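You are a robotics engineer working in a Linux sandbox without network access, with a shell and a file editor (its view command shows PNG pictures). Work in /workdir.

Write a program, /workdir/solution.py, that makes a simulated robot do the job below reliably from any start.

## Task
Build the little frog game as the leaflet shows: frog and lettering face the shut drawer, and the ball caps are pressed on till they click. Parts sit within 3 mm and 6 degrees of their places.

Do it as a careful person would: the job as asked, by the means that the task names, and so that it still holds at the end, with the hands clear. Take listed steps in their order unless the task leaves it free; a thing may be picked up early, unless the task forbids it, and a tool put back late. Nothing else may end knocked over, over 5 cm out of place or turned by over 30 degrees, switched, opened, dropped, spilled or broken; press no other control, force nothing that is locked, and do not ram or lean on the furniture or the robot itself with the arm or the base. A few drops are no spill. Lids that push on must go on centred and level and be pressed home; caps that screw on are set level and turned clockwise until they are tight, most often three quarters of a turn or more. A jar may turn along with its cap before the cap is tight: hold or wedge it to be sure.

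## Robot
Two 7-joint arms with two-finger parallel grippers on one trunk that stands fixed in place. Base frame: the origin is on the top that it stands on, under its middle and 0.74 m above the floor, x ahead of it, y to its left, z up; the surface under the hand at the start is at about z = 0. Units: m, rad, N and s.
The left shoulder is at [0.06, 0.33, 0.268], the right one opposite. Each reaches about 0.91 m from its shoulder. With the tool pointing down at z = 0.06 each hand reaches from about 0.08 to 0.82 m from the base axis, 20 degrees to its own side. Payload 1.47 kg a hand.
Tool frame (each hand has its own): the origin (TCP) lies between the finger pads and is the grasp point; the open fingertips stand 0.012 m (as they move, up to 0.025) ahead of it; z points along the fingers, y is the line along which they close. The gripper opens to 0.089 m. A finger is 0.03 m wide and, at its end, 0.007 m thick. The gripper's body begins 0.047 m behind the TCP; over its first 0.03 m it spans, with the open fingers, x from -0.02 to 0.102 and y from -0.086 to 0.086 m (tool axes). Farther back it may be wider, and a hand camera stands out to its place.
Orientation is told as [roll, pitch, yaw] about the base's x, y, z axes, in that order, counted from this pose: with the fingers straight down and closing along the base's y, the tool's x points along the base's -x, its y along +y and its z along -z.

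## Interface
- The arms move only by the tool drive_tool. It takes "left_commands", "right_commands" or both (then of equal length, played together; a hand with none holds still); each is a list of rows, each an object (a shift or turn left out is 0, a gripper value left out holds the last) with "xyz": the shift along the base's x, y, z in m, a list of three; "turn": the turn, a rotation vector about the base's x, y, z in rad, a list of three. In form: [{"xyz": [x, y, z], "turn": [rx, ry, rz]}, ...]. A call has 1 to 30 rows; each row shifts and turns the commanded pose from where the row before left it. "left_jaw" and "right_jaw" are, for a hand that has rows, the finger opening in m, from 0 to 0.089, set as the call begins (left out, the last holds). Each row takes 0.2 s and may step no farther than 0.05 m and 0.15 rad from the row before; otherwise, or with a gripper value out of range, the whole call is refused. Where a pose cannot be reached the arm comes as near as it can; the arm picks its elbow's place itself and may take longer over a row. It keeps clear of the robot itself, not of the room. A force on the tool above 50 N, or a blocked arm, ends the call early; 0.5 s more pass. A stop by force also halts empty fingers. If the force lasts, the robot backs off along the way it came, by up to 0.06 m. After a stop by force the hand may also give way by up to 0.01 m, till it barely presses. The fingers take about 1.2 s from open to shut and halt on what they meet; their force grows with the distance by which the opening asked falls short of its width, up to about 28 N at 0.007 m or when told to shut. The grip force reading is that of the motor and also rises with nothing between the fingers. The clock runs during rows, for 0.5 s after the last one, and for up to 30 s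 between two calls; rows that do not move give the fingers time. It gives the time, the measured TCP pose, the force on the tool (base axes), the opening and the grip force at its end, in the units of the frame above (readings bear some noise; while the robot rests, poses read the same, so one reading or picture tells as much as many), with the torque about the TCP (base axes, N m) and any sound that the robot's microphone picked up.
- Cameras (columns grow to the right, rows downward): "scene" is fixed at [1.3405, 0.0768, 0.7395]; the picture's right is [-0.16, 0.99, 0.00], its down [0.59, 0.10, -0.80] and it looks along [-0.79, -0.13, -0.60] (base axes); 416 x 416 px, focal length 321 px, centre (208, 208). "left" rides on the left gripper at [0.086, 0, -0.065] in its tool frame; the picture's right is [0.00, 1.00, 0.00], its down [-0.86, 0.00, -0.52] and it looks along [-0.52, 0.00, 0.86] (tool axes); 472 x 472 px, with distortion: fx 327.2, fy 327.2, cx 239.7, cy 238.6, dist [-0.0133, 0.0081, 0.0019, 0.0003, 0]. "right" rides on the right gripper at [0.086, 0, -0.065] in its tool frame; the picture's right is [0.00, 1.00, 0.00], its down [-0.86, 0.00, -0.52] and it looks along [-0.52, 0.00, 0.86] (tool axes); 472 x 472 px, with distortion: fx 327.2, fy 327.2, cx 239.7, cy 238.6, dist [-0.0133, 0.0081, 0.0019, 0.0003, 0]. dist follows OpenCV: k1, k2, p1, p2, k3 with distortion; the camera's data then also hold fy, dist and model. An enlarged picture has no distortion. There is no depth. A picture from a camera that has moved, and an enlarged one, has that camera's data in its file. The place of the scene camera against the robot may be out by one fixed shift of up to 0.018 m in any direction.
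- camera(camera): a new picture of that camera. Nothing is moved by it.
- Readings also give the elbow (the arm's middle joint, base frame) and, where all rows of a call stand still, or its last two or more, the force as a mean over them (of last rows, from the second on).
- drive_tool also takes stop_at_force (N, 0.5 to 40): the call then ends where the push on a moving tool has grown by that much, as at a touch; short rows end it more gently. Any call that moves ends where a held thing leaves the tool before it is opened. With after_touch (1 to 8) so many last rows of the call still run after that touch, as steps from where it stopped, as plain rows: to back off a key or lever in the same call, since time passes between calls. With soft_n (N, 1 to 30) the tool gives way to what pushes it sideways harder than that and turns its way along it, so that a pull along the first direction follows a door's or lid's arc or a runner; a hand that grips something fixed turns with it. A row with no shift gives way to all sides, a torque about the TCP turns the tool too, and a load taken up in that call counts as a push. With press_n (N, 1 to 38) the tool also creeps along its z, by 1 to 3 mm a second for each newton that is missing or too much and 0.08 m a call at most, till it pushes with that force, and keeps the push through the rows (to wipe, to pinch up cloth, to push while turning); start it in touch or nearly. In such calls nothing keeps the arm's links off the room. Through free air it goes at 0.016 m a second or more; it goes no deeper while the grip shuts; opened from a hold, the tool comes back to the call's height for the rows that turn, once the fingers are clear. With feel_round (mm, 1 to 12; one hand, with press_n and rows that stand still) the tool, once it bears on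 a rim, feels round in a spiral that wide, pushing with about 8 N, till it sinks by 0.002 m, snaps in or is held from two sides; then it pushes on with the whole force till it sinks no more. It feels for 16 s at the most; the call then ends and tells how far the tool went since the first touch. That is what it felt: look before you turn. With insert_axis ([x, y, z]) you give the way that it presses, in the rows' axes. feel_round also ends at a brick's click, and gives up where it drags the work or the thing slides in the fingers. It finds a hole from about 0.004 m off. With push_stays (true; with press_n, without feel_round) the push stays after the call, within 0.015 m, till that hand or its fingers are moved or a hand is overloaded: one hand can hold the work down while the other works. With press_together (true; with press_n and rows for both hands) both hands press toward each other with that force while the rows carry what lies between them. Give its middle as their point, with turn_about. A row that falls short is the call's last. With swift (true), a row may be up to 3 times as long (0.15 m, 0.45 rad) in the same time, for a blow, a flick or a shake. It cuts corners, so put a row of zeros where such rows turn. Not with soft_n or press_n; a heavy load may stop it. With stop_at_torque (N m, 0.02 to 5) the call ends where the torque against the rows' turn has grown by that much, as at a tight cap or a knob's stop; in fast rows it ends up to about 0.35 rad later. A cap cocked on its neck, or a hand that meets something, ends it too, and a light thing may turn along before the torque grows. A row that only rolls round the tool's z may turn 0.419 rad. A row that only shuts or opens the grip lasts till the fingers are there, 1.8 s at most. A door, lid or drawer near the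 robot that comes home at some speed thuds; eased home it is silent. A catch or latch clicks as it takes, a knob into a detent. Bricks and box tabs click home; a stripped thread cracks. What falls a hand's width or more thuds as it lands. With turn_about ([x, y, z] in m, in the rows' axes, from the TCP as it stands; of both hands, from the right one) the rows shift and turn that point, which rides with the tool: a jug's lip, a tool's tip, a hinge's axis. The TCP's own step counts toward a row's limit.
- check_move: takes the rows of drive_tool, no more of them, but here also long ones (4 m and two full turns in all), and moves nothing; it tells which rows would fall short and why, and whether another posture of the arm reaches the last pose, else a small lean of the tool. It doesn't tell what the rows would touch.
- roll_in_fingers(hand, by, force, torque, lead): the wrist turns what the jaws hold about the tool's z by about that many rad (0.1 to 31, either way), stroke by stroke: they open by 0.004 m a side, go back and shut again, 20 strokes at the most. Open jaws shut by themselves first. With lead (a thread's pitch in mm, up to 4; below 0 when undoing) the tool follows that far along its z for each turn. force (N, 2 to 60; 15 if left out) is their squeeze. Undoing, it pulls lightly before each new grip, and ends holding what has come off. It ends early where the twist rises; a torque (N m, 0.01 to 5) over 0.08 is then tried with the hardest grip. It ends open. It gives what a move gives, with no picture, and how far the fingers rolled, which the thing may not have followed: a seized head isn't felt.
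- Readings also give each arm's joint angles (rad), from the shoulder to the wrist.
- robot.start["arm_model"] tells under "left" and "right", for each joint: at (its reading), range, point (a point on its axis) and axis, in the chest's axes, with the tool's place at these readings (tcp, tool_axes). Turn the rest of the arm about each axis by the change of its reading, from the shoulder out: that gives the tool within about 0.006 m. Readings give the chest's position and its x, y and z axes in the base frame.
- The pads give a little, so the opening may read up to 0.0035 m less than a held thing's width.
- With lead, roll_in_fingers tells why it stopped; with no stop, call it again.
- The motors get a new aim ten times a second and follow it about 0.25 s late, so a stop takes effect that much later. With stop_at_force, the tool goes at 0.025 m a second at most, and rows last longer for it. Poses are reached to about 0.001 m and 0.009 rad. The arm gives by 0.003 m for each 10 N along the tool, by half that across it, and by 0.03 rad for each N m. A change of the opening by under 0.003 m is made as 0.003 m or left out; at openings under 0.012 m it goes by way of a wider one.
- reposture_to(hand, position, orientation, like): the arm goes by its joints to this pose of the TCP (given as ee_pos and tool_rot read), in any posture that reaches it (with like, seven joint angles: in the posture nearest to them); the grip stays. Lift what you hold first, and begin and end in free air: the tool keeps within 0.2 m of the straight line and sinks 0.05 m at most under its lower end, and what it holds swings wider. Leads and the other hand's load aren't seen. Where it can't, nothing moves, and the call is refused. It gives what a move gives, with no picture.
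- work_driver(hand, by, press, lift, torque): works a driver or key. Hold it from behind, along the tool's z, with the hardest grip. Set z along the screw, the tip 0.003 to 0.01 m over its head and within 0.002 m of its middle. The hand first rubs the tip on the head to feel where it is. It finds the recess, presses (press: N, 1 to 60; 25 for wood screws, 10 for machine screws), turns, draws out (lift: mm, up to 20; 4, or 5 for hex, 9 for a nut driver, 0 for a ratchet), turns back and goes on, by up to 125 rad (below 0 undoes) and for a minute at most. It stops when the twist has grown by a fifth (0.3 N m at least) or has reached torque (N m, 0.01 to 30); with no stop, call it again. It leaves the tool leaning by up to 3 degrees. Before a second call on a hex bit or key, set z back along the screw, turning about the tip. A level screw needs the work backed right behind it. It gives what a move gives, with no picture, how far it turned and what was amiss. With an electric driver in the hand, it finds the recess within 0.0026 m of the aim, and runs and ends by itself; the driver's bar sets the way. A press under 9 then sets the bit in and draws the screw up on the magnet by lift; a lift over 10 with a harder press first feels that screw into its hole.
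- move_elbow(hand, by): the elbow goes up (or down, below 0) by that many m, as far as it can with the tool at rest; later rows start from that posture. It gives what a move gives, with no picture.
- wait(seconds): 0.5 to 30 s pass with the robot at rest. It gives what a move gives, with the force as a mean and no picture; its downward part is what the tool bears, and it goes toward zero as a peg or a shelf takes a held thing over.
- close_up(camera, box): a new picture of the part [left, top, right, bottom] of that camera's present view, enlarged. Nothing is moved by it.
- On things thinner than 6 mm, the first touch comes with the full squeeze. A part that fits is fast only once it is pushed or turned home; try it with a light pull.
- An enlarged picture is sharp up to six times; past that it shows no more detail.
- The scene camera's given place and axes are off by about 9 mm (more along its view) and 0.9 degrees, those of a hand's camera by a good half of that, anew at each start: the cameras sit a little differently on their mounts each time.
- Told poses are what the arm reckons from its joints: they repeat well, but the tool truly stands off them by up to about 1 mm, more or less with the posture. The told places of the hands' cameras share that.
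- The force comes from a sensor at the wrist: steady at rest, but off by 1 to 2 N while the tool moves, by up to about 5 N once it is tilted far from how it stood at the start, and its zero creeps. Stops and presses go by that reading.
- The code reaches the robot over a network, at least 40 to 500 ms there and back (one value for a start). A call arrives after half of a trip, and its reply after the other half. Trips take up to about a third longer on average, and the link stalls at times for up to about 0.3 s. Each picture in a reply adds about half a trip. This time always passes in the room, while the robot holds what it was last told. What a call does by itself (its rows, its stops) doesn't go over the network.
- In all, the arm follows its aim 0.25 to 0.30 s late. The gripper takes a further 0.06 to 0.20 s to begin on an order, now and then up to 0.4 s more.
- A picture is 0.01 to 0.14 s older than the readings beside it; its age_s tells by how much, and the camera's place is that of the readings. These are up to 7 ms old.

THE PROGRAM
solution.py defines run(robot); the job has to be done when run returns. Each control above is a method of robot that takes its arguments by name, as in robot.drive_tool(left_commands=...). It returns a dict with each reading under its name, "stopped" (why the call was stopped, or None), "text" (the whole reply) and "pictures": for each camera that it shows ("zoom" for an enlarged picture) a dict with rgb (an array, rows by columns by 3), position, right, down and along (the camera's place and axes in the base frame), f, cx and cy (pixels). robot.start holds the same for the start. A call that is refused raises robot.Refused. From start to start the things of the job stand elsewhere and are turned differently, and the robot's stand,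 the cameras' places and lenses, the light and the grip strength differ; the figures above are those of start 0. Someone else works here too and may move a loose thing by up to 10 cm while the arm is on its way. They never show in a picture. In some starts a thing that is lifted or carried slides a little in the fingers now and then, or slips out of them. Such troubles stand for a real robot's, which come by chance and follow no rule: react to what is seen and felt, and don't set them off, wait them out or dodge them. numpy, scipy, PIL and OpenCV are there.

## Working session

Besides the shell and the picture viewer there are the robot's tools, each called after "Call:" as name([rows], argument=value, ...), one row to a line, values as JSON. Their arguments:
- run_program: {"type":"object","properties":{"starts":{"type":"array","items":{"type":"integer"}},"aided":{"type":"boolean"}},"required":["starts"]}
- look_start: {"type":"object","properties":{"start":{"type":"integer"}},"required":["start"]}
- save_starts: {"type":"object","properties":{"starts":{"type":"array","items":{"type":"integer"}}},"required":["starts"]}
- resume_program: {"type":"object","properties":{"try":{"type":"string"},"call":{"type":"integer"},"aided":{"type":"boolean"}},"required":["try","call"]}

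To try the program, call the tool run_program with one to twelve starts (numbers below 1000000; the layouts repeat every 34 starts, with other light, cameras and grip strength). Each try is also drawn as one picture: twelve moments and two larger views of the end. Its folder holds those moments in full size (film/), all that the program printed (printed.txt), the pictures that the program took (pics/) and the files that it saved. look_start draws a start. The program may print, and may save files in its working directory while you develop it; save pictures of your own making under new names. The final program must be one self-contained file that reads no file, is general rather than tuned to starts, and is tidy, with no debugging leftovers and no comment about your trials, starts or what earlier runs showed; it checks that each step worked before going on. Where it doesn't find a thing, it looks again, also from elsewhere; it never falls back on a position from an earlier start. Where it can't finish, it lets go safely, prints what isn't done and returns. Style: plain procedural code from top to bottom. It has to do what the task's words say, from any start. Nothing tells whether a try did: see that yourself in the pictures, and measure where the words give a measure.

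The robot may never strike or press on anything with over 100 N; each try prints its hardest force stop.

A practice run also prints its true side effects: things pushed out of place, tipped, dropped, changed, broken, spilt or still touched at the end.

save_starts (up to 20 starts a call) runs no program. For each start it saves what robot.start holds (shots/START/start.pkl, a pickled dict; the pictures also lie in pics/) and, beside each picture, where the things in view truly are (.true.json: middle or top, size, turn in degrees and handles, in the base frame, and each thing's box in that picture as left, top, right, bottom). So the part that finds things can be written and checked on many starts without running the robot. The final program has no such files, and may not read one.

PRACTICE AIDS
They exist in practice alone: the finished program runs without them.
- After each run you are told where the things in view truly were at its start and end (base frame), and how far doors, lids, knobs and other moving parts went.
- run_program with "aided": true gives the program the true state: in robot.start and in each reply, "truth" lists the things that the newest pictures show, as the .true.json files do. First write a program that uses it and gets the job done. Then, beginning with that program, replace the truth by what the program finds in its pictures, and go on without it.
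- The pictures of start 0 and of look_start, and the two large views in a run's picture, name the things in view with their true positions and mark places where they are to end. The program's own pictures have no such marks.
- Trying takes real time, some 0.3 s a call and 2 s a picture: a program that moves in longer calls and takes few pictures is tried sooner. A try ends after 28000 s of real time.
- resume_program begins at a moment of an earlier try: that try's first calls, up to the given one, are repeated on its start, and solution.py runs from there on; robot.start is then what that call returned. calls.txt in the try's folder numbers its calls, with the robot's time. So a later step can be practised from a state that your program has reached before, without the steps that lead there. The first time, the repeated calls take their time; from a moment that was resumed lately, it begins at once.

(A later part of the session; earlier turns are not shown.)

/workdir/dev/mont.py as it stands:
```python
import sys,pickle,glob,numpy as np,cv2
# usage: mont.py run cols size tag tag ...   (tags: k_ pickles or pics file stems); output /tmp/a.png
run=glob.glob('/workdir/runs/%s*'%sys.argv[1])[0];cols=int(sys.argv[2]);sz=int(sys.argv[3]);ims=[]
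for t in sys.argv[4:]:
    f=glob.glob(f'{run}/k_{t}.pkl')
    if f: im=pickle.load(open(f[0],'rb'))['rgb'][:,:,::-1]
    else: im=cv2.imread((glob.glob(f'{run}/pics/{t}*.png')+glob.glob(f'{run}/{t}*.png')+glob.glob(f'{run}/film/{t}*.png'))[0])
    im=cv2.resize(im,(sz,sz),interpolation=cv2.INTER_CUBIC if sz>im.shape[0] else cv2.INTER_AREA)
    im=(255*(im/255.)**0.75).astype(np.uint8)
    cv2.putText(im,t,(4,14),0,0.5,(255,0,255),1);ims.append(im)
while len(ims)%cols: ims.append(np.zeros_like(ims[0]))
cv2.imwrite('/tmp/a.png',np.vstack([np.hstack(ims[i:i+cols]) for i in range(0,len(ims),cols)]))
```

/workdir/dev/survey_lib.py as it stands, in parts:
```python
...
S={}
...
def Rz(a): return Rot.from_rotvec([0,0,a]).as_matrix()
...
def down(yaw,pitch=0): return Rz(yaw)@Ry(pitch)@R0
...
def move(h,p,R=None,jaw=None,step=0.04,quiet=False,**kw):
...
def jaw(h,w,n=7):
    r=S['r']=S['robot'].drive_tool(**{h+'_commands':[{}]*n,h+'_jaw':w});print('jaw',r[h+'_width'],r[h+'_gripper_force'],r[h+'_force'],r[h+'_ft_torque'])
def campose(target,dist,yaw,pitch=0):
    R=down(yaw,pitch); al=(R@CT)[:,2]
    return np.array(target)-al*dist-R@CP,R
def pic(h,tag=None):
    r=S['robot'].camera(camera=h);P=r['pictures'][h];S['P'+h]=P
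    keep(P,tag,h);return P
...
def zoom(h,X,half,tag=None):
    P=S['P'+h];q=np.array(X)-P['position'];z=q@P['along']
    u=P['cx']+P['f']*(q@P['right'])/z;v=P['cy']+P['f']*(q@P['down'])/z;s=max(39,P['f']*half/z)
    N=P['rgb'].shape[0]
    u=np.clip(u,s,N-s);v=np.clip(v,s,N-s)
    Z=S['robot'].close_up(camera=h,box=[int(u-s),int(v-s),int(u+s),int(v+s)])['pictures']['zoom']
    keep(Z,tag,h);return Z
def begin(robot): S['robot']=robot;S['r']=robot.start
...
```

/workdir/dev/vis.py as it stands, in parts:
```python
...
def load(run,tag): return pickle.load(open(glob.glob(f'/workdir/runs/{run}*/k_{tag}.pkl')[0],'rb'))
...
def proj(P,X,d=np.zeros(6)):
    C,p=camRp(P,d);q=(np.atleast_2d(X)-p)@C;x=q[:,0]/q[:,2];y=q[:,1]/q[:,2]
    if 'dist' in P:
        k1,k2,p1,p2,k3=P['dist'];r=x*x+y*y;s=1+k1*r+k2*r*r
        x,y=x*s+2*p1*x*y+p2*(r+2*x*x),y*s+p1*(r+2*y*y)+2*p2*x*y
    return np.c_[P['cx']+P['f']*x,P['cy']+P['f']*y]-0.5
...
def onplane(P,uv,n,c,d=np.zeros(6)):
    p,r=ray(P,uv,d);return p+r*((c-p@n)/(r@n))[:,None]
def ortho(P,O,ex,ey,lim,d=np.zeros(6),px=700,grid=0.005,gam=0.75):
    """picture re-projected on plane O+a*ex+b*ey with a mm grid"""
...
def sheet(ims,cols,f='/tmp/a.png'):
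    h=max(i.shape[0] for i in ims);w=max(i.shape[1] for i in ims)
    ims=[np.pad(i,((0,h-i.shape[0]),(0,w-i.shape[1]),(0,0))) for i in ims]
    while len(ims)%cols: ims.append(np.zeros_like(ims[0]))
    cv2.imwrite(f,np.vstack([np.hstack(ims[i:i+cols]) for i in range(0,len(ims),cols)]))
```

View /tmp/a.png

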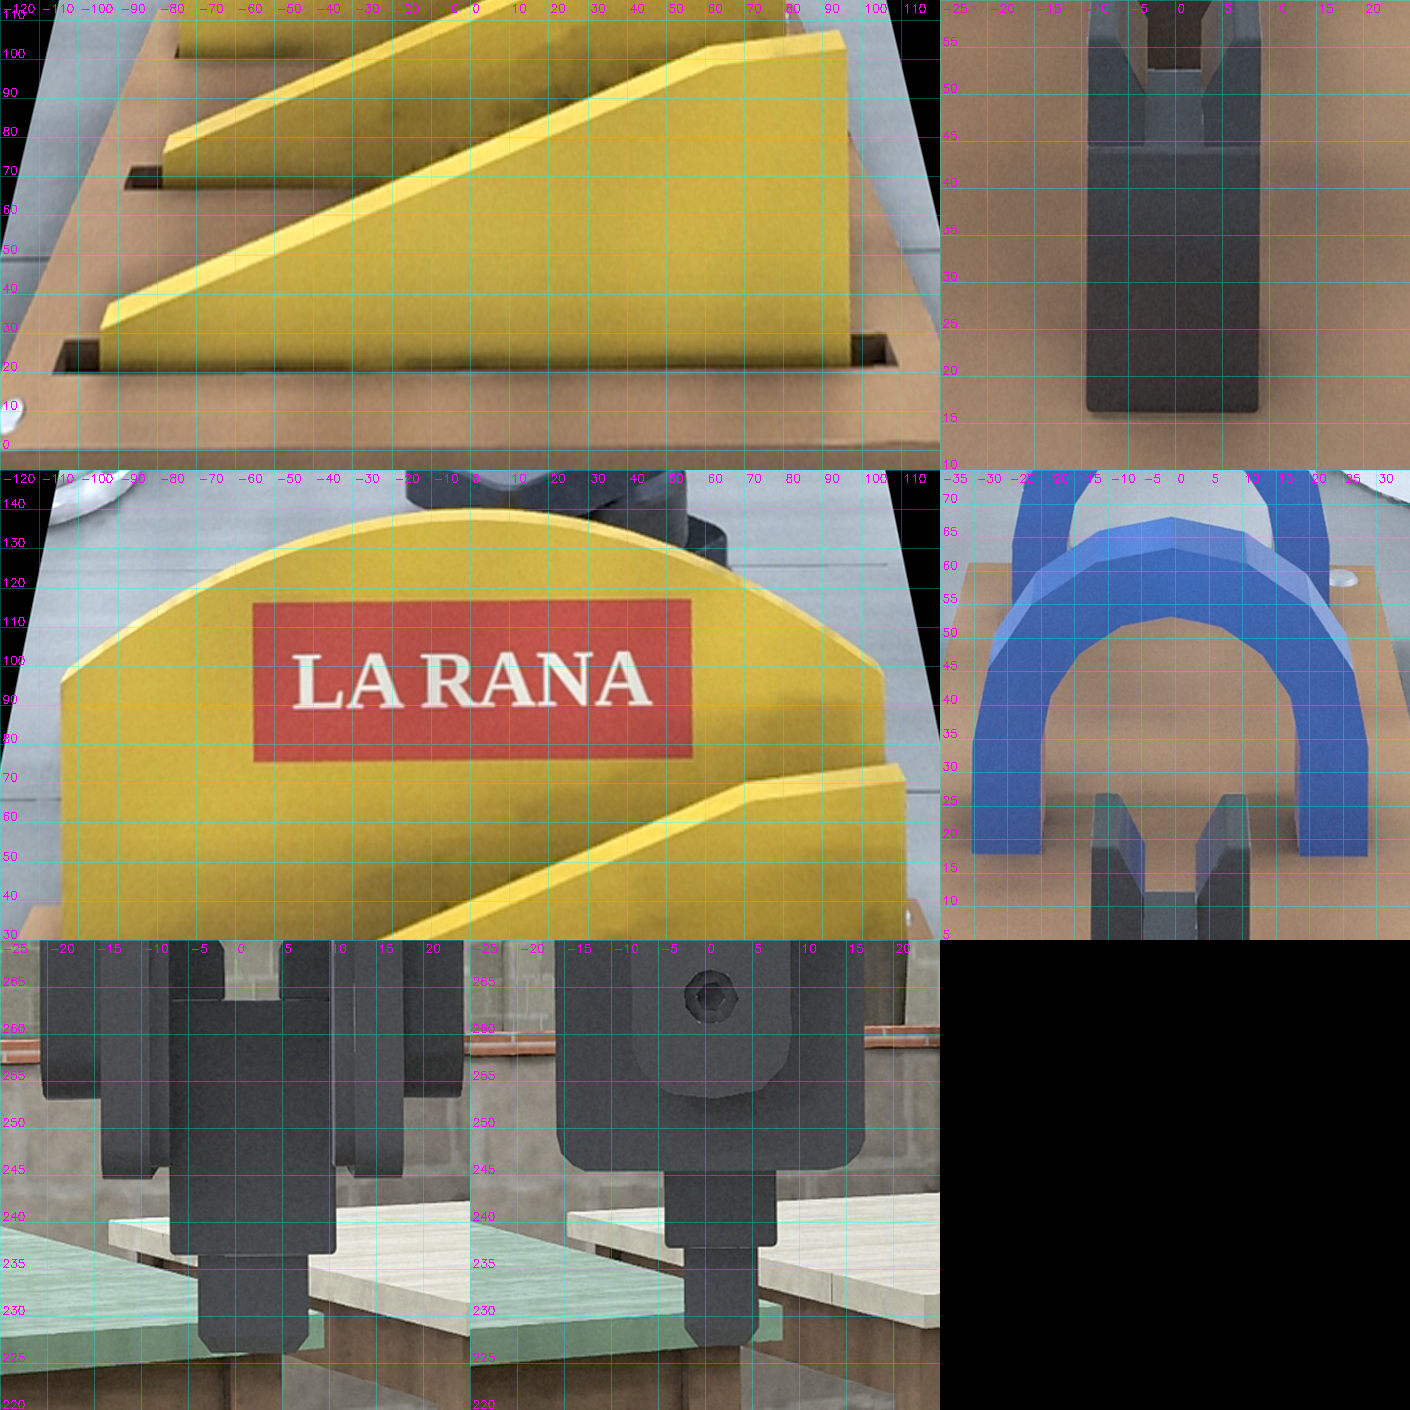

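```bash
cd /workdir
cat > dev/t.py <<'E'
def run(robot):
    begin(robot)
    h='right'
    def rd(tag):
        P=robot.camera(camera=h)['pictures'][h];C=np.array([P['right'],P['down'],P['along']]).T
        r=S['r'];print('%-10s'%tag,r['time_s'],(np.array(r[h+'_ee_pos'])-T)*1000,np.array(r[h+'_tool_rot']),'cam',(P['position']-S.setdefault('c0',P['position']))*1000,Rot.from_matrix(C@S.setdefault('C0',C).T).as_rotvec()*1000,r[h+'_force'])
    def d(rows,**k): S['r']=robot.drive_tool(right_commands=rows,**k)
    T=np.array([.45,-.2,.25])
    move(h,T,down(-1.5));rd('moved')
    S['r']=robot.wait(seconds=1);rd('wait')
    d([{}]*2);rd('zero')
    d([{}]*2);rd('zero')
    for i in range(4): d([{'xyz':[.0003,0,0]}]);rd('x+.3')
    for i in range(3): d([{'xyz':[-.0003,0,0]}]);rd('x-.3')
    for i in range(3): d([{'turn':[0,0,.003]}]);rd('rz+3')
    for i in range(3): d([{'turn':[.003,0,0]}]);rd('rx+3')
    d([{'xyz':[0,0,-.02]}]*3);rd('z-60')
    d([{'xyz':[0,0,.02]}]*3+[{}]*3);rd('z+60')
    d([{'xyz':[0,0,-.005]}]*4,stop_at_force=5);rd('z-20 s')
    d([{'xyz':[0,0,.02]}]);rd('z+20')
    d([{'xyz':[0,.02,0]}]*3);rd('y+60')
    d([{'xyz':[0,-.02,0]}]*3);rd('y-60')
    print(S['r']['text'])
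    print(robot.check_move(right_commands=[{'xyz':[.6,0,0]}]))
E
cat dev/survey_lib.py dev/t.py > solution.py
```

```text
(no output)
```

Call:
run_program(starts=[0])

```text
start 0: the program ran to its end; ended at 47 s after 47 calls; force stops 0; side effects: none; picture: runs/010_start0/film.png
truly, at the start (base frame, m): game case middle [0.416, -0.094, 0.089], turned 38.0 degrees; back board middle [0.138, 0.074, 0.07], turned 135.0 degrees; side board middle [0.173, 0.11, 0.053], turned 135.0 degrees; side board middle [0.209, 0.145, 0.053], turned 135.0 degrees; frog middle [0.601, -0.443, 0.033], turned 111.0 degrees; mill post middle [0.368, 0.163, 0.03], turned 135.0 degrees; bridge middle [0.283, 0.247, 0.033], turned -135.0 degrees; mill post middle [0.332, 0.198, 0.03], turned 135.0 degrees; bridge middle [0.23, 0.301, 0.033], turned -135.0 degrees; mill wheel middle [0.632, -0.012, 0.015], turned -143.0 degrees; score drawer middle [0.693, -0.201, 0.019], turned -140.0 degrees; ball cap middle [0.454, -0.32, 0.013], turned 39.0 degrees; ball cap middle [0.808, -0.357, 0.013], turned -92.0 degrees; leaflet middle [0.452, -0.537, 0.133], turned 141.0 degrees
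truly, at the end (base frame, m): game case middle [0.374, -0.053, 0.089], turned 33.0 degrees; back board middle [0.138, 0.074, 0.07], turned 135.0 degrees; side board middle [0.173, 0.11, 0.053], turned 135.0 degrees; side board middle [0.209, 0.145, 0.053], turned 135.0 degrees; frog middle [0.601, -0.443, 0.033], turned 111.0 degrees; mill post middle [0.368, 0.163, 0.03], turned 135.0 degrees; bridge middle [0.283, 0.247, 0.033], turned -135.0 degrees; mill post middle [0.332, 0.198, 0.03], turned 135.0 degrees; bridge middle [0.23, 0.301, 0.033], turned -135.0 degrees; mill wheel middle [0.632, -0.012, 0.015], turned -143.0 degrees; score drawer middle [0.693, -0.201, 0.019], turned -140.0 degrees; ball cap middle [0.454, -0.32, 0.013], turned 39.0 degrees; ball cap middle [0.808, -0.357, 0.013], turned -92.0 degrees; leaflet middle [0.452, -0.537, 0.133], turned 141.0 degrees
 -1.497] cam [ 1.  -0.8 -0.1] [-0.3481  0.3945  0.1047] [-0.5, -0.2, 0.1]
rz+3       25.3 [ 1.6 -0.4 -0.5] [-0.002 -0.001 -1.497] cam [ 1.  -0.8 -0.1] [-0.3054  0.3945  0.0566] [-0.4, -0.1, 0.1]
rz+3       27.1 [ 0.1  0.7 -0.3] [-0.002 -0.002 -1.489] cam [-0.9 -0.4 -0.1] [-0.4324  0.2579  9.0747] [-0.1, 0.0, 0.0]
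rx+3       28.9 [ 0.1  0.5 -0.3] [-0.002 -0.002 -1.489] cam [-0.9 -0.4 -0.1] [-0.4324  0.2747  8.9564] [-0.2, 0.0, 0.1]
rx+3       30.8 [ 0.2  0.3 -0.4] [-0.003  0.007 -1.489] cam [-1.  -0.8  0.7] [8.4645 1.3849 8.9715] [0.0, -0.2, 0.2]
rx+3       32.6 [ 0.2  0.4 -0.4] [-0.003  0.007 -1.489] cam [-1.  -0.8  0.7] [8.3998 1.3356 9.023 ] [-0.2, 0.0, 0.2]
z-60       34.8 [  0.7  -0.2 -60.1] [-0.003  0.007 -1.489] cam [ -0.4  -1.5 -59. ] [7.9904 1.5562 9.0537] [0.0, -0.1, 0.7]
z+60       37.6 [ 1.2  0.2 -0.4] [ 0.     0.008 -1.49 ] cam [-0.5 -1.   0.9] [10.035  -0.9274  7.9771] [0.0, -0.1, 0.2]
z-20 s     40.0 [  0.9  -0.7 -20.1] [ 0.     0.008 -1.49 ] cam [ -0.3  -1.8 -18.5] [ 9.7187 -1.481   8.0256] [-0.1, 0.1, 0.1]
z+20       41.8 [ 0.9 -0.2  0.2] [ 0.001  0.008 -1.49 ] cam [-0.5 -1.4  1.8] [ 9.6717 -1.5069  8.0721] [0.0, -0.1, 0.1]
y+60       44.0 [ 0.5 59.7  0.2] [ 0.     0.007 -1.489] cam [-0.9 58.7  0.9] [ 9.9378 -0.8304  8.2153] [0.3, 0.0, 0.1]
y-60       46.1 [ 0.7 -0.1 -0.3] [ 0.     0.01  -1.489] cam [-0.7 -1.2  0.6] [10.2686 -1.1974  8.105 ] [0.0, 0.0, 0.2]
time_s: 46.1
left_ee_pos: [0.4553, 0.1922, 0.2947]
left_tool_rot: [0.002, 0.002, 0.002]
left_force: [-0.1, 0.0, 0.0]
left_ft_torque: [0.0, -0.01, 0.0]
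left_width: 0.0888
left_gripper_force: 0.0
left_joint angles: [1.316, -0.328, -0.855, 2.056, -0.253, 1.314, -2.585]
left_elbow: [0.0831, 0.4, 0.557]
right_ee_pos: [0.4507, -0.2001, 0.2497]
right_tool_rot: [0.0, 0.01, -1.489]
right_force: [0.0, 0.0, 0.2]
right_ft_torque: [0.0, 0.01, -0.01]
right_width: 0.0888
right_gripper_force: 0.1
right_joint angles: [0.89, -0.244, -0.529, 2.199, -0.124, 1.154, -1.229]
right_elbow: [0.064, -0.3669, 0.5632]
right joints allow a turn about the tool's z of: [4.363, -2.618]
chest position: [-0.0002, 0.0, 0.268]
chest axes: [[1.0, 0.0, 0.0], [0.0, 1.0, 0.0], [0.0, 0.0, 1.0]]
{'stopped': None, 'text': 'right hand would fall short: row 1 (row 1: the arm is stretched; short by 0.321 m and 0.0 rad; no clear posture reaches the last pose from here)', 'right hand would fall short': 'row 1 (row 1: the arm is stretched; short by 0.321 m and 0.0 rad; no clear posture reaches the last pose from here)', 'pictures': {}}
```

```bash
cd /workdir; head -14 runs/010_start0/printed.txt | cut -c1-170; python3 dev/mont.py 010 6 230 00_ 01_ 02_ 03_ 04_ 05_ 06_ 07_ 08_ 09_ 10_ 11_; ls runs/010*/film
```

```text
r t 3.0 [ 0.4503 -0.1998  0.2497] err [ 0.3  0.2 -0.3] rot 0.004 F [-0.3, -0.4, 0.0] T [0.05, -0.04, 0.0] w 0.0888 0.1 j7 -1.215  
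moved      3.0 [ 0.3  0.2 -0.3] [-0.002 -0.001 -1.497] cam [0. 0. 0.] [-0. -0. -0.] [-0.3, -0.4, 0.0]
wait       5.5 [ 0.2  0.3 -0.5] [-0.002 -0.001 -1.497] cam [-0.1  0.   0. ] [-0.118   0.2095  0.536 ] [-0.1, -0.2, 0.4]
zero       7.6 [ 0.2  0.3 -0.5] [-0.002 -0.001 -1.497] cam [-0.1  0.   0. ] [-0.118   0.2095  0.536 ] [0.0, -0.1, 0.1]
zero       9.5 [ 0.2  0.3 -0.5] [-0.002 -0.001 -1.497] cam [-0.1  0.   0. ] [-0.118   0.2095  0.536 ] [-0.2, -0.2, 0.1]
x+.3       11.2 [ 0.2  0.3 -0.5] [-0.002 -0.001 -1.497] cam [-0.1  0.   0. ] [-0.118   0.2095  0.536 ] [-0.3, -0.4, 0.2]
x+.3       13.0 [ 1.6 -0.6 -0.6] [-0.003 -0.001 -1.497] cam [ 1.1 -0.9 -0.1] [-0.3483  0.4114 -0.0636] [-0.4, 0.1, 0.2]
x+.3       14.7 [ 1.6 -0.5 -0.5] [-0.002 -0.001 -1.497] cam [ 1.  -0.8 -0.1] [-0.3481  0.3945  0.1047] [-0.3, -0.4, 0.3]
x+.3       16.5 [ 1.6 -0.4 -0.5] [-0.002 -0.001 -1.497] cam [ 1.  -0.8 -0.1] [-0.3481  0.3945  0.1047] [-0.3, -0.3, 0.0]
x-.3       18.2 [ 1.6 -0.4 -0.5] [-0.002 -0.001 -1.497] cam [ 1.  -0.8 -0.1] [-0.3481  0.4204  0.1473] [-0.5, -0.1, 0.1]
x-.3       20.0 [ 1.6 -0.4 -0.5] [-0.002 -0.001 -1.497] cam [ 1.  -0.8 -0.1] [-0.3481  0.3945  0.1047] [-0.2, -0.3, -0.1]
x-.3       21.8 [ 1.6 -0.4 -0.5] [-0.002 -0.001 -1.497] cam [ 1.  -0.8 -0.1] [-0.3481  0.3945  0.1047] [-0.4, -0.3, 0.1]
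rz+3       23.5 [ 1.6 -0.4 -0.5] [-0.002 -0.001 -1.497] cam [ 1.  -0.8 -0.1] [-0.3481  0.3945  0.1047] [-0.5, -0.2, 0.1]
rz+3       25.3 [ 1.6 -0.4 -0.5] [-0.002 -0.001 -1.497] cam [ 1.  -0.8 -0.1] [-0.3054  0.3945  0.0566] [-0.4, -0.1, 0.1]
00_0s.png
01_6s.png
02_11s.png
03_11s.png
04_16s.png
05_22s.png
06_27s.png
07_33s.png
08_38s.png
09_38s.png
10_44s.png
11_47s.png
```

View /tmp/a.png

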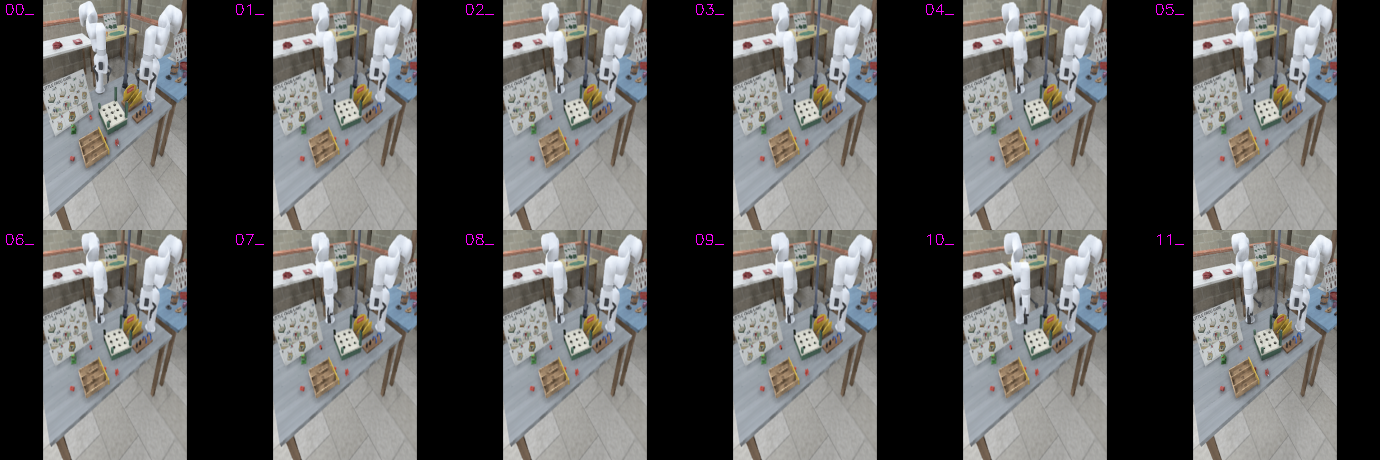

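```bash
cd /workdir
cat > dev/t.py <<'E'
def run(robot):
    begin(robot)
    h='right';rng=np.random.default_rng(0)
    T=np.array([.45,-.3,.35])
    move(h,T,down(-1.5))
    cmd=T.copy();log=[]
    def d(rows,**k):
        r=S['r']=robot.drive_tool(right_commands=[{'xyz':list(x)} for x in rows],**k)
        cmd[:]+=np.sum(rows,0)
        e=np.r_[np.array(r['right_ee_pos'])-cmd,np.array(r['right_tool_rot'])-[0,0,-1.5]]*1000
        log.append((rows,k,e,r['right_joint angles']));return e
    Z=np.array([0,0,1.])
    for name,f in [('1x20',lambda:d([-Z*.02])),('1x20+0',lambda:d([-Z*.02,0*Z,0*Z,0*Z])),('1x5',lambda:d([-Z*.005])),('5x2',lambda:d([-Z*.002]*5)),('10x1',lambda:d([-Z*.001]*10)),('stop',lambda:d([-Z*.005]*2,stop_at_force=8)),('soft',lambda:d([-Z*.005]*2,soft_n=4)),('x3',lambda:d([np.array([.003,0,0])]))]:
        E=[]
        for i in range(8):
            d([T+rng.uniform(-.02,.02,3)*[1,1,.2]-cmd]);E.append(f())
        E=np.array(E);print('%-7s'%name,E.mean(0).round(2),E.std(0).round(2))
        if name in('10x1','1x20'): print(E.round(1))
    pickle.dump(log,open('log.pkl','wb'))
E
cat dev/survey_lib.py dev/t.py > solution.py
```

```text
(no output)
```

Call:
run_program(starts=[0])

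```text
start 0: the program ran to its end; ended at 179 s after 129 calls; force stops 0; side effects: none; picture: runs/011_start0/film.png
truly, at the start (base frame, m): game case middle [0.416, -0.094, 0.089], turned 38.0 degrees; back board middle [0.138, 0.074, 0.07], turned 135.0 degrees; side board middle [0.173, 0.11, 0.053], turned 135.0 degrees; side board middle [0.209, 0.145, 0.053], turned 135.0 degrees; frog middle [0.601, -0.443, 0.033], turned 111.0 degrees; mill post middle [0.368, 0.163, 0.03], turned 135.0 degrees; bridge middle [0.283, 0.247, 0.033], turned -135.0 degrees; mill post middle [0.332, 0.198, 0.03], turned 135.0 degrees; bridge middle [0.23, 0.301, 0.033], turned -135.0 degrees; mill wheel middle [0.632, -0.012, 0.015], turned -143.0 degrees; score drawer middle [0.693, -0.201, 0.019], turned -140.0 degrees; ball cap middle [0.454, -0.32, 0.013], turned 39.0 degrees; ball cap middle [0.808, -0.357, 0.013], turned -92.0 degrees; leaflet middle [0.452, -0.537, 0.133], turned 141.0 degrees
truly, at the end (base frame, m): game case middle [0.416, -0.094, 0.089], turned 38.0 degrees; back board middle [0.138, 0.074, 0.07], turned 135.0 degrees; side board middle [0.173, 0.11, 0.053], turned 135.0 degrees; side board middle [0.209, 0.145, 0.053], turned 135.0 degrees; frog middle [0.601, -0.443, 0.033], turned 111.0 degrees; mill post middle [0.368, 0.163, 0.03], turned 135.0 degrees; bridge middle [0.283, 0.247, 0.033], turned -135.0 degrees; mill post middle [0.332, 0.198, 0.03], turned 135.0 degrees; bridge middle [0.23, 0.301, 0.033], turned -135.0 degrees; mill wheel middle [0.632, -0.012, 0.015], turned -143.0 degrees; score drawer middle [0.693, -0.201, 0.019], turned -140.0 degrees; ball cap middle [0.454, -0.32, 0.013], turned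 39.0 degrees; ball cap middle [0.808, -0.357, 0.013], turned -92.0 degrees; leaflet middle [0.452, -0.537, 0.133], turned 141.0 degrees
r t 3.0 [ 0.4508 -0.3002  0.35  ] err [ 0.8 -0.2  0. ] rot 0.003 F [-0.3, 0.0, 0.1] T [-0.01, -0.04, 0.0] w 0.0888 0.1 j7 -1.393  
1x20    [ 0.26 -0.38 -0.01 -2.   -0.25  2.25] [0.29 0.16 0.37 0.   0.66 0.66]
[[-0.4 -0.4  0.6 -2.   0.   1. ]
 [ 0.4 -0.5 -0.2 -2.  -2.   2. ]
 [ 0.3 -0.3 -0.3 -2.   0.   2. ]
 [ 0.1 -0.4 -0.3 -2.   0.   2. ]
 [ 0.6 -0.  -0.2 -2.   0.   2. ]
 [ 0.2 -0.4 -0.3 -2.   0.   3. ]
 [ 0.5 -0.6  0.4 -2.   0.   3. ]
 [ 0.3 -0.3  0.4 -2.   0.   3. ]]
1x20+0  [ 0.32 -0.17 -0.03 -2.    0.    2.5 ] [0.24 0.27 0.14 0.   0.   0.5 ]
1x5     [ 0.27 -0.17  0.06 -1.75  0.    3.  ] [0.21 0.31 0.34 0.66 0.   0.  ]
5x2     [ 0.14  0.02  0.36 -1.75  0.    3.  ] [0.28 0.21 0.25 0.66 0.   0.  ]
10x1    [ 0.14 -0.08  0.02 -1.25  0.    2.62] [0.22 0.33 0.25 0.83 0.   0.48]
[[ 0.2 -0.   0.1 -2.   0.   3. ]
 [ 0.3 -0.1  0.3 -2.   0.   3. ]
 [ 0.  -0.  -0.1 -2.   0.   3. ]
 [ 0.   0.4  0.3  0.   0.   3. ]
 [-0.3 -0.5 -0.  -1.   0.   2. ]
 [ 0.3  0.4 -0.4 -1.   0.   2. ]
 [ 0.1 -0.4  0.3  0.   0.   2. ]
 [ 0.5 -0.5 -0.2 -2.   0.   3. ]]
stop    [ 0.18 -0.09  0.06 -1.75  0.    3.  ] [0.13 0.26 0.19 0.66 0.   0.  ]
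soft    [-0.28 -0.38 -0.08 -1.75  0.    2.62] [0.2  0.38 0.29 0.66 0.   0.48]
x3      [-0.56 -0.25 -0.1  -1.75  0.    3.  ] [0.24 0.39 0.27 0.66 0.   0.  ]
```

```bash
cd /workdir/dev; cat > /tmp/o3.py <<'E'
import sys;sys.path.insert(0,'/workdir/dev')
from vis import *
import json
fs=sorted(glob.glob('/workdir/runs/010*/pics/*_right.png'))[1:18]
def L(f):
    P={k:np.array(v) if isinstance(v,list) else v for k,v in json.load(open(f[:-3]+'json')).items()};P['g']=cv2.imread(f,0);return P
A=L(fs[0]);m=np.zeros_like(A['g']);m[20:300,20:450]=1
pts=cv2.goodFeaturesToTrack(A['g'],60,.02,10,mask=m)
X=onplane(A,pts[:,0],np.array([0,0,1.]),.03)
for f in fs:
    B=L(f);q,st,_=cv2.calcOpticalFlowPyrLK(A['g'],B['g'],pts,None,winSize=(21,21))
    print(f[-13:-10],'seen',np.median((q-pts)[:,0],0).round(2),'told',np.median(proj(B,X)-proj(A,X),0).round(2))
E
python3 /tmp/o3.py; python3 -c "
import pickle,numpy as np,glob
L=pickle.load(open(glob.glob('/workdir/runs/011*/log.pkl')[0],'rb'))
J=np.array([l[3] for l in L])
for j in range(7):
    print(j,np.unique(J[:,j])[:25])
"
```

```text
002 seen [0. 0.] told [0. 0.]
005 seen [ 0.15 -0.01] told [ 0.13 -0.07]
007 seen [ 0.11 -0.08] told [ 0.13 -0.07]
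009 seen [ 0.13 -0.1 ] told [ 0.13 -0.07]
012 seen [ 0.18 -0.1 ] told [ 0.13 -0.07]
014 seen [-1.37 -1.11] told [-1.13 -1.23]
016 seen [-1.21 -1.21] told [-1.03 -1.09]
019 seen [-1.24 -1.  ] told [-1.03 -1.09]
021 seen [-1.26 -1.06] told [-1.02 -1.09]
023 seen [-1.27 -1.04] told [-1.03 -1.09]
026 seen [-1.21 -1.05] told [-1.03 -1.09]
028 seen [-1.23 -1.2 ] told [-1.03 -1.09]
030 seen [-1.26 -0.98] told [-1.03 -1.08]
033 seen [ 0.6  -0.71] told [ 0.04 -1.09]
035 seen [ 0.08 -0.75] told [ 0.06 -1.08]
037 seen [0.54 1.79] told [0.7 1.8]
040 seen [0.37 1.76] told [0.68 1.77]
0 [0.735 0.737 0.749 0.75  0.752 0.754 0.756 0.757 0.759 0.761 0.764 0.766
 0.768 0.77  0.771 0.773 0.775 0.777 0.778 0.78  0.782 0.784 0.785 0.787
 0.789]
1 [-0.445 -0.435 -0.433 -0.426 -0.424 -0.422 -0.417 -0.414 -0.412 -0.41
 -0.403 -0.401 -0.398 -0.396 -0.394 -0.391 -0.389 -0.386 -0.384 -0.382
 -0.38  -0.374 -0.372 -0.37  -0.368]
2 [-0.63  -0.627 -0.625 -0.62  -0.618 -0.613 -0.611 -0.609 -0.607 -0.606
 -0.604 -0.602 -0.599 -0.595 -0.592 -0.59  -0.588 -0.586 -0.585 -0.583
 -0.581 -0.579 -0.578 -0.576 -0.574]
3 [1.911 1.922 1.923 1.925 1.927 1.929 1.93  1.937 1.939 1.941 1.943 1.944
 1.948 1.951 1.955 1.957 1.958 1.96  1.962 1.963 1.967 1.969 1.97  1.972
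 1.976]
4 [-0.232 -0.23  -0.223 -0.222 -0.218 -0.216 -0.215 -0.213 -0.211 -0.209
 -0.208 -0.206 -0.204 -0.202 -0.201 -0.199 -0.197 -0.195 -0.194 -0.192
 -0.19  -0.188 -0.187 -0.185 -0.183]
5 [1.384 1.398 1.4   1.403 1.405 1.407 1.408 1.414 1.415 1.417 1.422 1.424
 1.426 1.428 1.429 1.431 1.435 1.436 1.438 1.44  1.442 1.443 1.445 1.447
 1.449]
6 [-1.456 -1.452 -1.45  -1.447 -1.445 -1.442 -1.44  -1.435 -1.431 -1.429
 -1.428 -1.426 -1.424 -1.422 -1.421 -1.419 -1.417 -1.415 -1.412 -1.41
 -1.408 -1.407 -1.405 -1.403 -1.401]
```

```bash
cd /workdir
cat > dev/t.py <<'E'
def run(robot):
    begin(robot)
    Y=np.array([.5,.05,.36])
    move('left',*campose(Y+[0,0,.02],.42,np.radians(-90),np.radians(-59)),quiet=True)
    print(S['r']['left_ee_pos'],S['r']['left_tool_rot'])
    def see(tag,X,half):
        pic('left');zoom('left',X,half,tag)
    for yaw,w in [(-90,.089),(-90,.045),(-90,.012),(-180,.012)]:
        move('right',Y,down(np.radians(yaw)),jaw=w,quiet=True);jaw('right',w)
        see('g%d_%d'%(-yaw,w*1000),Y+[0,0,.1],.16)
        see('h%d_%d'%(-yaw,w*1000),Y+[0,0,.025],.07)
        pic('right','own%d'%(w*1000))
    def grab(X,yaw,z,tag):
        R=down(np.radians(yaw))
        move('right',[X[0],X[1],.3],R,jaw=.03)
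        move('right',[X[0],X[1],z+.05],R)
        move('right',[X[0],X[1],z],R,stop_at_force=10)
        print(S['r']['right_joint angles'])
        jaw('right',0.0)
        pic('right',tag+'g')
        move('right',[X[0],X[1],z+.03],R,stop_at_force=20)
        move('right',[X[0],X[1],.33],R)
        for y in(-90,-180):
            move('right',Y,down(np.radians(y)))
            if tag=='B': see(tag+str(-y),Y-[0,0,.03],.04)
            else:
                see(tag+str(-y),Y-[0,0,.06],.12);see(tag+'c'+str(-y),Y-[0,0,.125]+Rz(np.radians(y))@[-.095,0,0],.02)
        pic('right',tag+'h')
        move('right',[X[0],X[1],.33],R)
        move('right',[X[0],X[1],z+.03],R)
        move('right',[X[0],X[1],z],R,stop_at_force=10)
        jaw('right',0.03)
        move('right',[X[0],X[1],.33],R)
    grab([.23,.301],225,.061,'B')
    grab([.138,.074],-45,.133,'K')
E
cat dev/survey_lib.py dev/t.py > solution.py
```

```text
(no output)
```

Call:
run_program(starts=[0])

```text
start 0: the program ran to its end; ended at 111 s after 72 calls; force stops 0; side effects: none; picture: runs/012_start0/film.png
truly, at the start (base frame, m): game case middle [0.416, -0.094, 0.089], turned 38.0 degrees; back board middle [0.138, 0.074, 0.07], turned 135.0 degrees; side board middle [0.173, 0.11, 0.053], turned 135.0 degrees; side board middle [0.209, 0.145, 0.053], turned 135.0 degrees; frog middle [0.601, -0.443, 0.033], turned 111.0 degrees; mill post middle [0.368, 0.163, 0.03], turned 135.0 degrees; bridge middle [0.283, 0.247, 0.033], turned -135.0 degrees; mill post middle [0.332, 0.198, 0.03], turned 135.0 degrees; bridge middle [0.23, 0.301, 0.033], turned -135.0 degrees; mill wheel middle [0.632, -0.012, 0.015], turned -143.0 degrees; score drawer middle [0.693, -0.201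, 0.019], turned -140.0 degrees; ball cap middle [0.454, -0.32, 0.013], turned 39.0 degrees; ball cap middle [0.808, -0.357, 0.013], turned -92.0 degrees; leaflet middle [0.452, -0.537, 0.133], turned 141.0 degrees
truly, at the end (base frame, m): game case middle [0.416, -0.094, 0.089], turned 38.0 degrees; back board middle [0.138, 0.074, 0.07], turned 135.0 degrees; side board middle [0.173, 0.11, 0.053], turned 135.0 degrees; side board middle [0.209, 0.145, 0.053], turned 135.0 degrees; frog middle [0.601, -0.443, 0.033], turned 111.0 degrees; mill post middle [0.368, 0.163, 0.03], turned 135.0 degrees; bridge middle [0.283, 0.247, 0.033], turned -135.0 degrees; mill post middle [0.332, 0.198, 0.03], turned 135.0 degrees; bridge middle [0.23, 0.301, 0.033], turned -135.0 degrees; mill wheel middle [0.632, -0.012, 0.015], turned -143.0 degrees; score drawer middle [0.693, -0.201, 0.019], turned -140.0 degrees; ball cap middle [0.454, -0.32, 0.013], turned 39.0 degrees; ball cap middle [0.808, -0.357, 0.013], turned -92.0 degrees
[0.2716 0.2639 0.3084] err [ 41.6 -37.1 -21.6] rot 0.119 F [0.3, -0.1, 0.2] T [0.02, 0.04, 0.0] w 0.0 20.1 j7 0.401  
r t 54.6 [0.4997 0.0509 0.36  ] err [-0.3  0.9  0. ] rot 0.004 F [0.1, 0.4, 0.2] T [-0.06, 0.0, -0.01] w 0.0 19.7 j7 -1.0  
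r t 59.2 [0.5002 0.0489 0.3599] err [ 0.2 -1.1 -0.1] rot 0.006 F [0.0, -0.2, -0.2] T [0.04, -0.01, 0.0] w 0.0 20.3 j7 0.497  
r t 63.8 [0.2704 0.2635 0.3341] err [ 40.4 -37.5   4.1] rot 0.121 F [0.0, -0.2, -0.6] T [0.04, -0.02, 0.01] w 0.0 19.9 j7 0.408  
r t 64.9 [0.2704 0.2638 0.3318] err [ 40.4 -37.2 240.8] rot 0.119 F [0.1, 0.1, 0.0] T [-0.01, 0.02, -0.01] w 0.0 20.3 j7 0.405  
r t 66.0 [0.2704 0.2639 0.3317] err [ 40.4 -37.1 270.7] rot 0.119 F [0.1, 0.0, 0.0] T [0.01, 0.0, -0.01] w 0.0 19.9 j7 0.405  
jaw 0.03 0.1 [0.3, 0.1, -0.1] [0.0, 0.03, -0.01]
r t 70.2 [0.2704 0.2638 0.3317] err [ 40.4 -37.2   1.7] rot 0.119 F [0.3, -0.2, -0.2] T [0.04, 0.03, -0.01] w 0.03 0.1 j7 0.405  
r t 73.7 [0.1372 0.0732 0.3003] err [-0.8 -0.8  0.3] rot 0.008 F [0.3, 0.0, 0.1] T [0.01, 0.04, 0.01] w 0.03 0.2 j7 -0.862  
r t 75.3 [0.1386 0.0741 0.1828] err [ 0.6  0.1 -0.2] rot 0.009 F [-0.2, -0.1, 0.1] T [0.02, -0.02, 0.0] w 0.03 0.0 j7 -0.902  
r t 78.3 [0.138  0.0743 0.1334] err [0.  0.3 0.4] rot 0.006 F [0.0, -0.1, 0.5] T [0.02, 0.0, -0.01] w 0.03 0.0 j7 -0.941  
[1.892, -0.068, -0.508, 2.403, -0.049, 0.792, -0.941]
jaw 0.006 27.1 [-0.2, -0.1, 0.2] [0.05, 0.05, 0.01]
r t 84.0 [0.1383 0.0748 0.1632] err [0.3 0.8 0.2] rot 0.004 F [0.1, 0.0, -0.9] T [0.01, 0.0, -0.02] w 0.006 27.1 j7 -0.92  
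r t 86.1 [0.1375 0.0734 0.3297] err [-0.5 -0.6 -0.3] rot 0.002 F [-0.3, 0.1, -1.0] T [-0.01, -0.04, -0.01] w 0.006 27.3 j7 -0.857  
r t 89.2 [0.5003 0.0504 0.359 ] err [ 0.3  0.4 -1. ] rot 0.006 F [-0.1, -0.1, -1.0] T [0.01, -0.02, 0.0] w 0.006 26.8 j7 -1.075  
r t 94.9 [0.4999 0.0499 0.3617] err [-0.1 -0.1  1.7] rot 0.007 F [0.0, -0.5, -1.0] T [0.06, 0.01, -0.01] w 0.006 27.6 j7 0.415  
r t 102.3 [0.137  0.074  0.3285] err [-1.   0.  -1.5] rot 0.008 F [0.2, -0.2, -1.1] T [0.04, 0.03, 0.0] w 0.006 27.1 j7 -0.703  
r t 104.3 [0.1388 0.074  0.1628] err [ 0.8  0.  -0.2] rot 0.005 F [0.0, -0.5, -1.0] T [0.07, -0.01, -0.01] w 0.006 27.1 j7 -0.768  
r t 106.5 [0.1373 0.0742 0.1338] err [-0.7  0.2  0.8] rot 0.007 F [-1.0, -0.2, 1.1] T [-0.09, 0.09, -0.09] w 0.006 27.5 j7 -0.84  
jaw 0.03 0.0 [-0.3, 0.2, 0.0] [-0.02, -0.05, -0.01]
r t 111.2 [0.1379 0.0737 0.3298] err [-0.1 -0.3 -0.2] rot 0.004 F [0.2, 0.0, 0.1] T [0.01, 0.03, -0.01] w 0.03 0.0 j7 -0.702
```

```bash
cd /workdir; head -22 runs/012_start0/printed.txt | cut -c1-330; python3 dev/mont.py 012 4 350 g90_89 g90_45 g90_12 g180_12 own89 own45 own12 Kh K90 K180 Kc90 Kc180
```

```text
[0.5012, 0.3686, 0.4201] [0.0, -1.033, -1.572]
jaw 0.0888 0.1 [-0.2, -0.2, 0.3] [0.02, -0.03, -0.01]
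jaw 0.0452 0.1 [0.1, -0.1, 0.1] [0.02, 0.0, 0.0]
jaw 0.0124 0.0 [-0.1, -0.2, 0.1] [0.03, -0.01, 0.0]
jaw 0.0124 0.1 [0.0, 0.1, 0.2] [-0.02, 0.0, 0.0]
r t 44.0 [0.2715 0.2641 0.3087] err [ 41.5 -36.9   8.7] rot 0.119 F [0.1, 0.0, 0.1] T [0.0, 0.01, -0.01] w 0.0304 0.1 j7 0.401  
r t 45.1 [0.2716 0.2639 0.3085] err [ 41.6 -37.1 197.5] rot 0.119 F [0.3, -0.1, 0.1] T [0.02, 0.04, 0.0] w 0.0304 0.1 j7 0.401  
r t 46.3 [0.2716 0.2639 0.3084] err [ 41.6 -37.1 247.4] rot 0.119 F [0.1, -0.3, 0.0] T [0.05, 0.01, 0.0] w 0.0304 0.1 j7 0.401  
[1.548, 0.677, -0.607, 0.944, 0.363, 1.609, 0.401]
jaw 0.0 20.5 [0.0, -0.3, 0.1] [0.05, 0.0, 0.0]
r t 51.0 [0.2716 0.2639 0.3084] err [ 41.6 -37.1 217.4] rot 0.119 F [0.2, -0.2, -0.2] T [0.04, 0.02, 0.0] w 0.0 20.4 j7 0.401  
r t 52.1 [0.2716 0.2639 0.3084] err [ 41.6 -37.1 -21.6] rot 0.119 F [0.3, -0.1, 0.2] T [0.02, 0.04, 0.0] w 0.0 20.1 j7 0.401  
r t 54.6 [0.4997 0.0509 0.36  ] err [-0.3  0.9  0. ] rot 0.004 F [0.1, 0.4, 0.2] T [-0.06, 0.0, -0.01] w 0.0 19.7 j7 -1.0  
r t 59.2 [0.5002 0.0489 0.3599] err [ 0.2 -1.1 -0.1] rot 0.006 F [0.0, -0.2, -0.2] T [0.04, -0.01, 0.0] w 0.0 20.3 j7 0.497  
r t 63.8 [0.2704 0.2635 0.3341] err [ 40.4 -37.5   4.1] rot 0.121 F [0.0, -0.2, -0.6] T [0.04, -0.02, 0.01] w 0.0 19.9 j7 0.408  
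r t 64.9 [0.2704 0.2638 0.3318] err [ 40.4 -37.2 240.8] rot 0.119 F [0.1, 0.1, 0.0] T [-0.01, 0.02, -0.01] w 0.0 20.3 j7 0.405  
r t 66.0 [0.2704 0.2639 0.3317] err [ 40.4 -37.1 270.7] rot 0.119 F [0.1, 0.0, 0.0] T [0.01, 0.0, -0.01] w 0.0 19.9 j7 0.405  
jaw 0.03 0.1 [0.3, 0.1, -0.1] [0.0, 0.03, -0.01]
r t 70.2 [0.2704 0.2638 0.3317] err [ 40.4 -37.2   1.7] rot 0.119 F [0.3, -0.2, -0.2] T [0.04, 0.03, -0.01] w 0.03 0.1 j7 0.405  
r t 73.7 [0.1372 0.0732 0.3003] err [-0.8 -0.8  0.3] rot 0.008 F [0.3, 0.0, 0.1] T [0.01, 0.04, 0.01] w 0.03 0.2 j7 -0.862  
r t 75.3 [0.1386 0.0741 0.1828] err [ 0.6  0.1 -0.2] rot 0.009 F [-0.2, -0.1, 0.1] T [0.02, -0.02, 0.0] w 0.03 0.0 j7 -0.902  
r t 78.3 [0.138  0.0743 0.1334] err [0.  0.3 0.4] rot 0.006 F [0.0, -0.1, 0.5] T [0.02, 0.0, -0.01] w 0.03 0.0 j7 -0.941  
```

View /tmp/a.png

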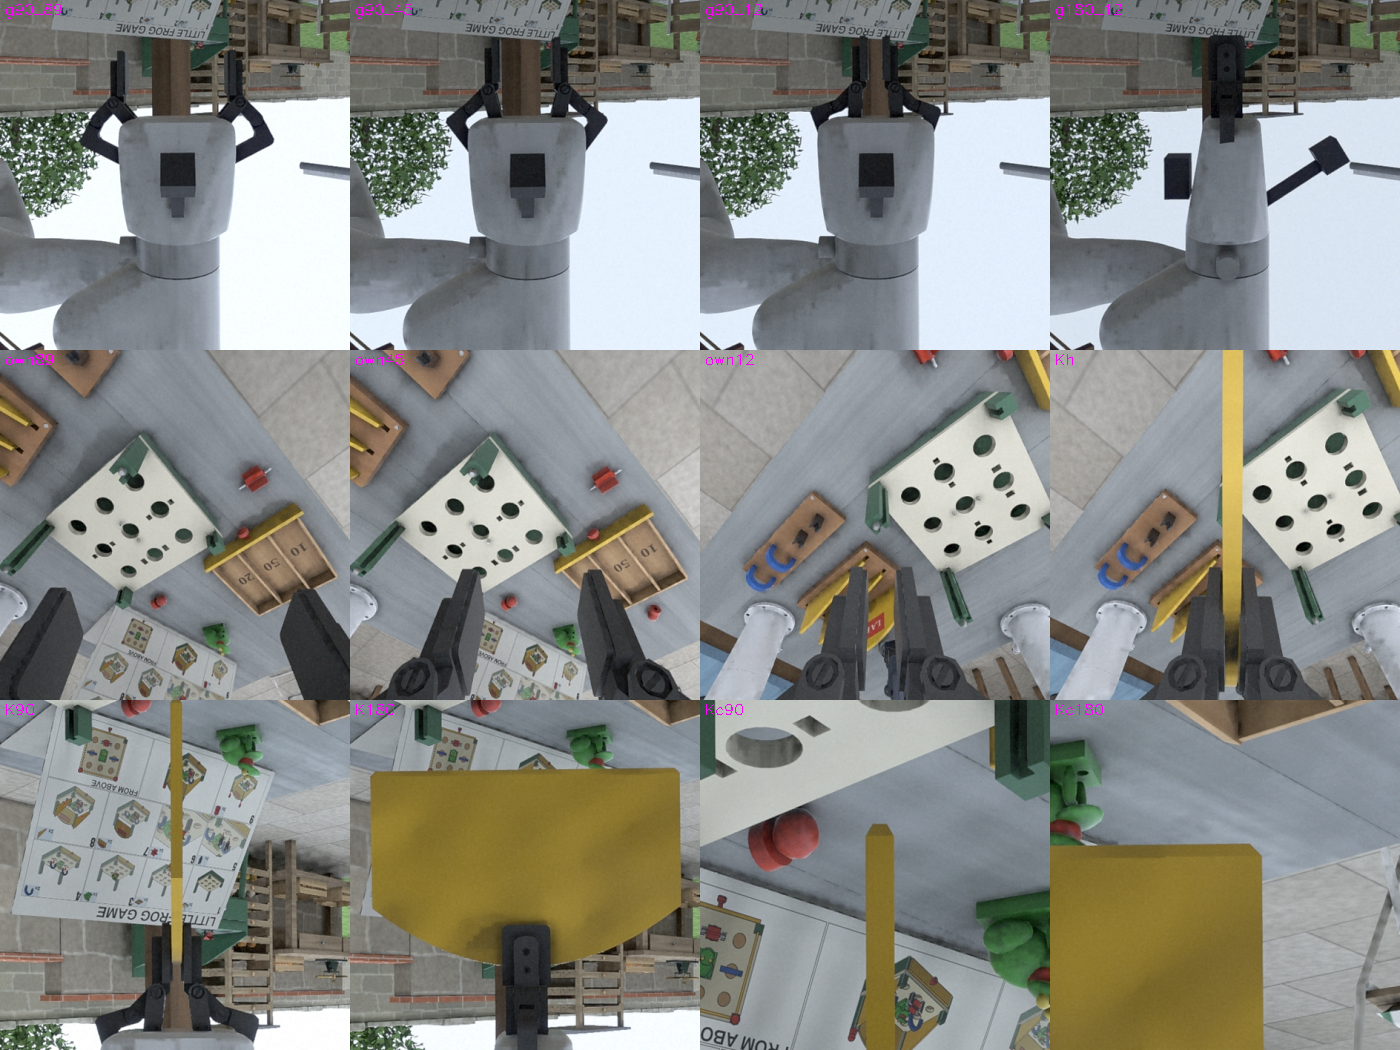

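```bash
cd /workdir/dev
cat > /tmp/o2.py <<'E'
import sys;sys.path.insert(0,'/workdir/dev')
from vis import *
def l(t,h,lim,**k):
    P=load('012',t);Y=np.array(P['reading']['right_ee_pos'])
    return ortho(P,Y+[0,h,0],np.array([1.,0,0]),np.array([0,0,1.]),lim,**k)
sheet([l('h90_89',.016,(-.07,.07,-.035,.085),px=470,grid=.01),l('h90_45',.016,(-.07,.07,-.035,.085),px=470,grid=.01),l('h90_12',.016,(-.07,.07,-.035,.085),px=470,grid=.01),
l('h180_12',.013,(-.07,.07,-.035,.085),px=470,grid=.01),l('g180_12',0,(-.14,.14,-.03,.25),px=470,grid=.02),l('g90_89',0,(-.14,.14,-.03,.25),px=470,grid=.02)],3)
E
python3 /tmp/o2.py
```

```text
(no output)
```

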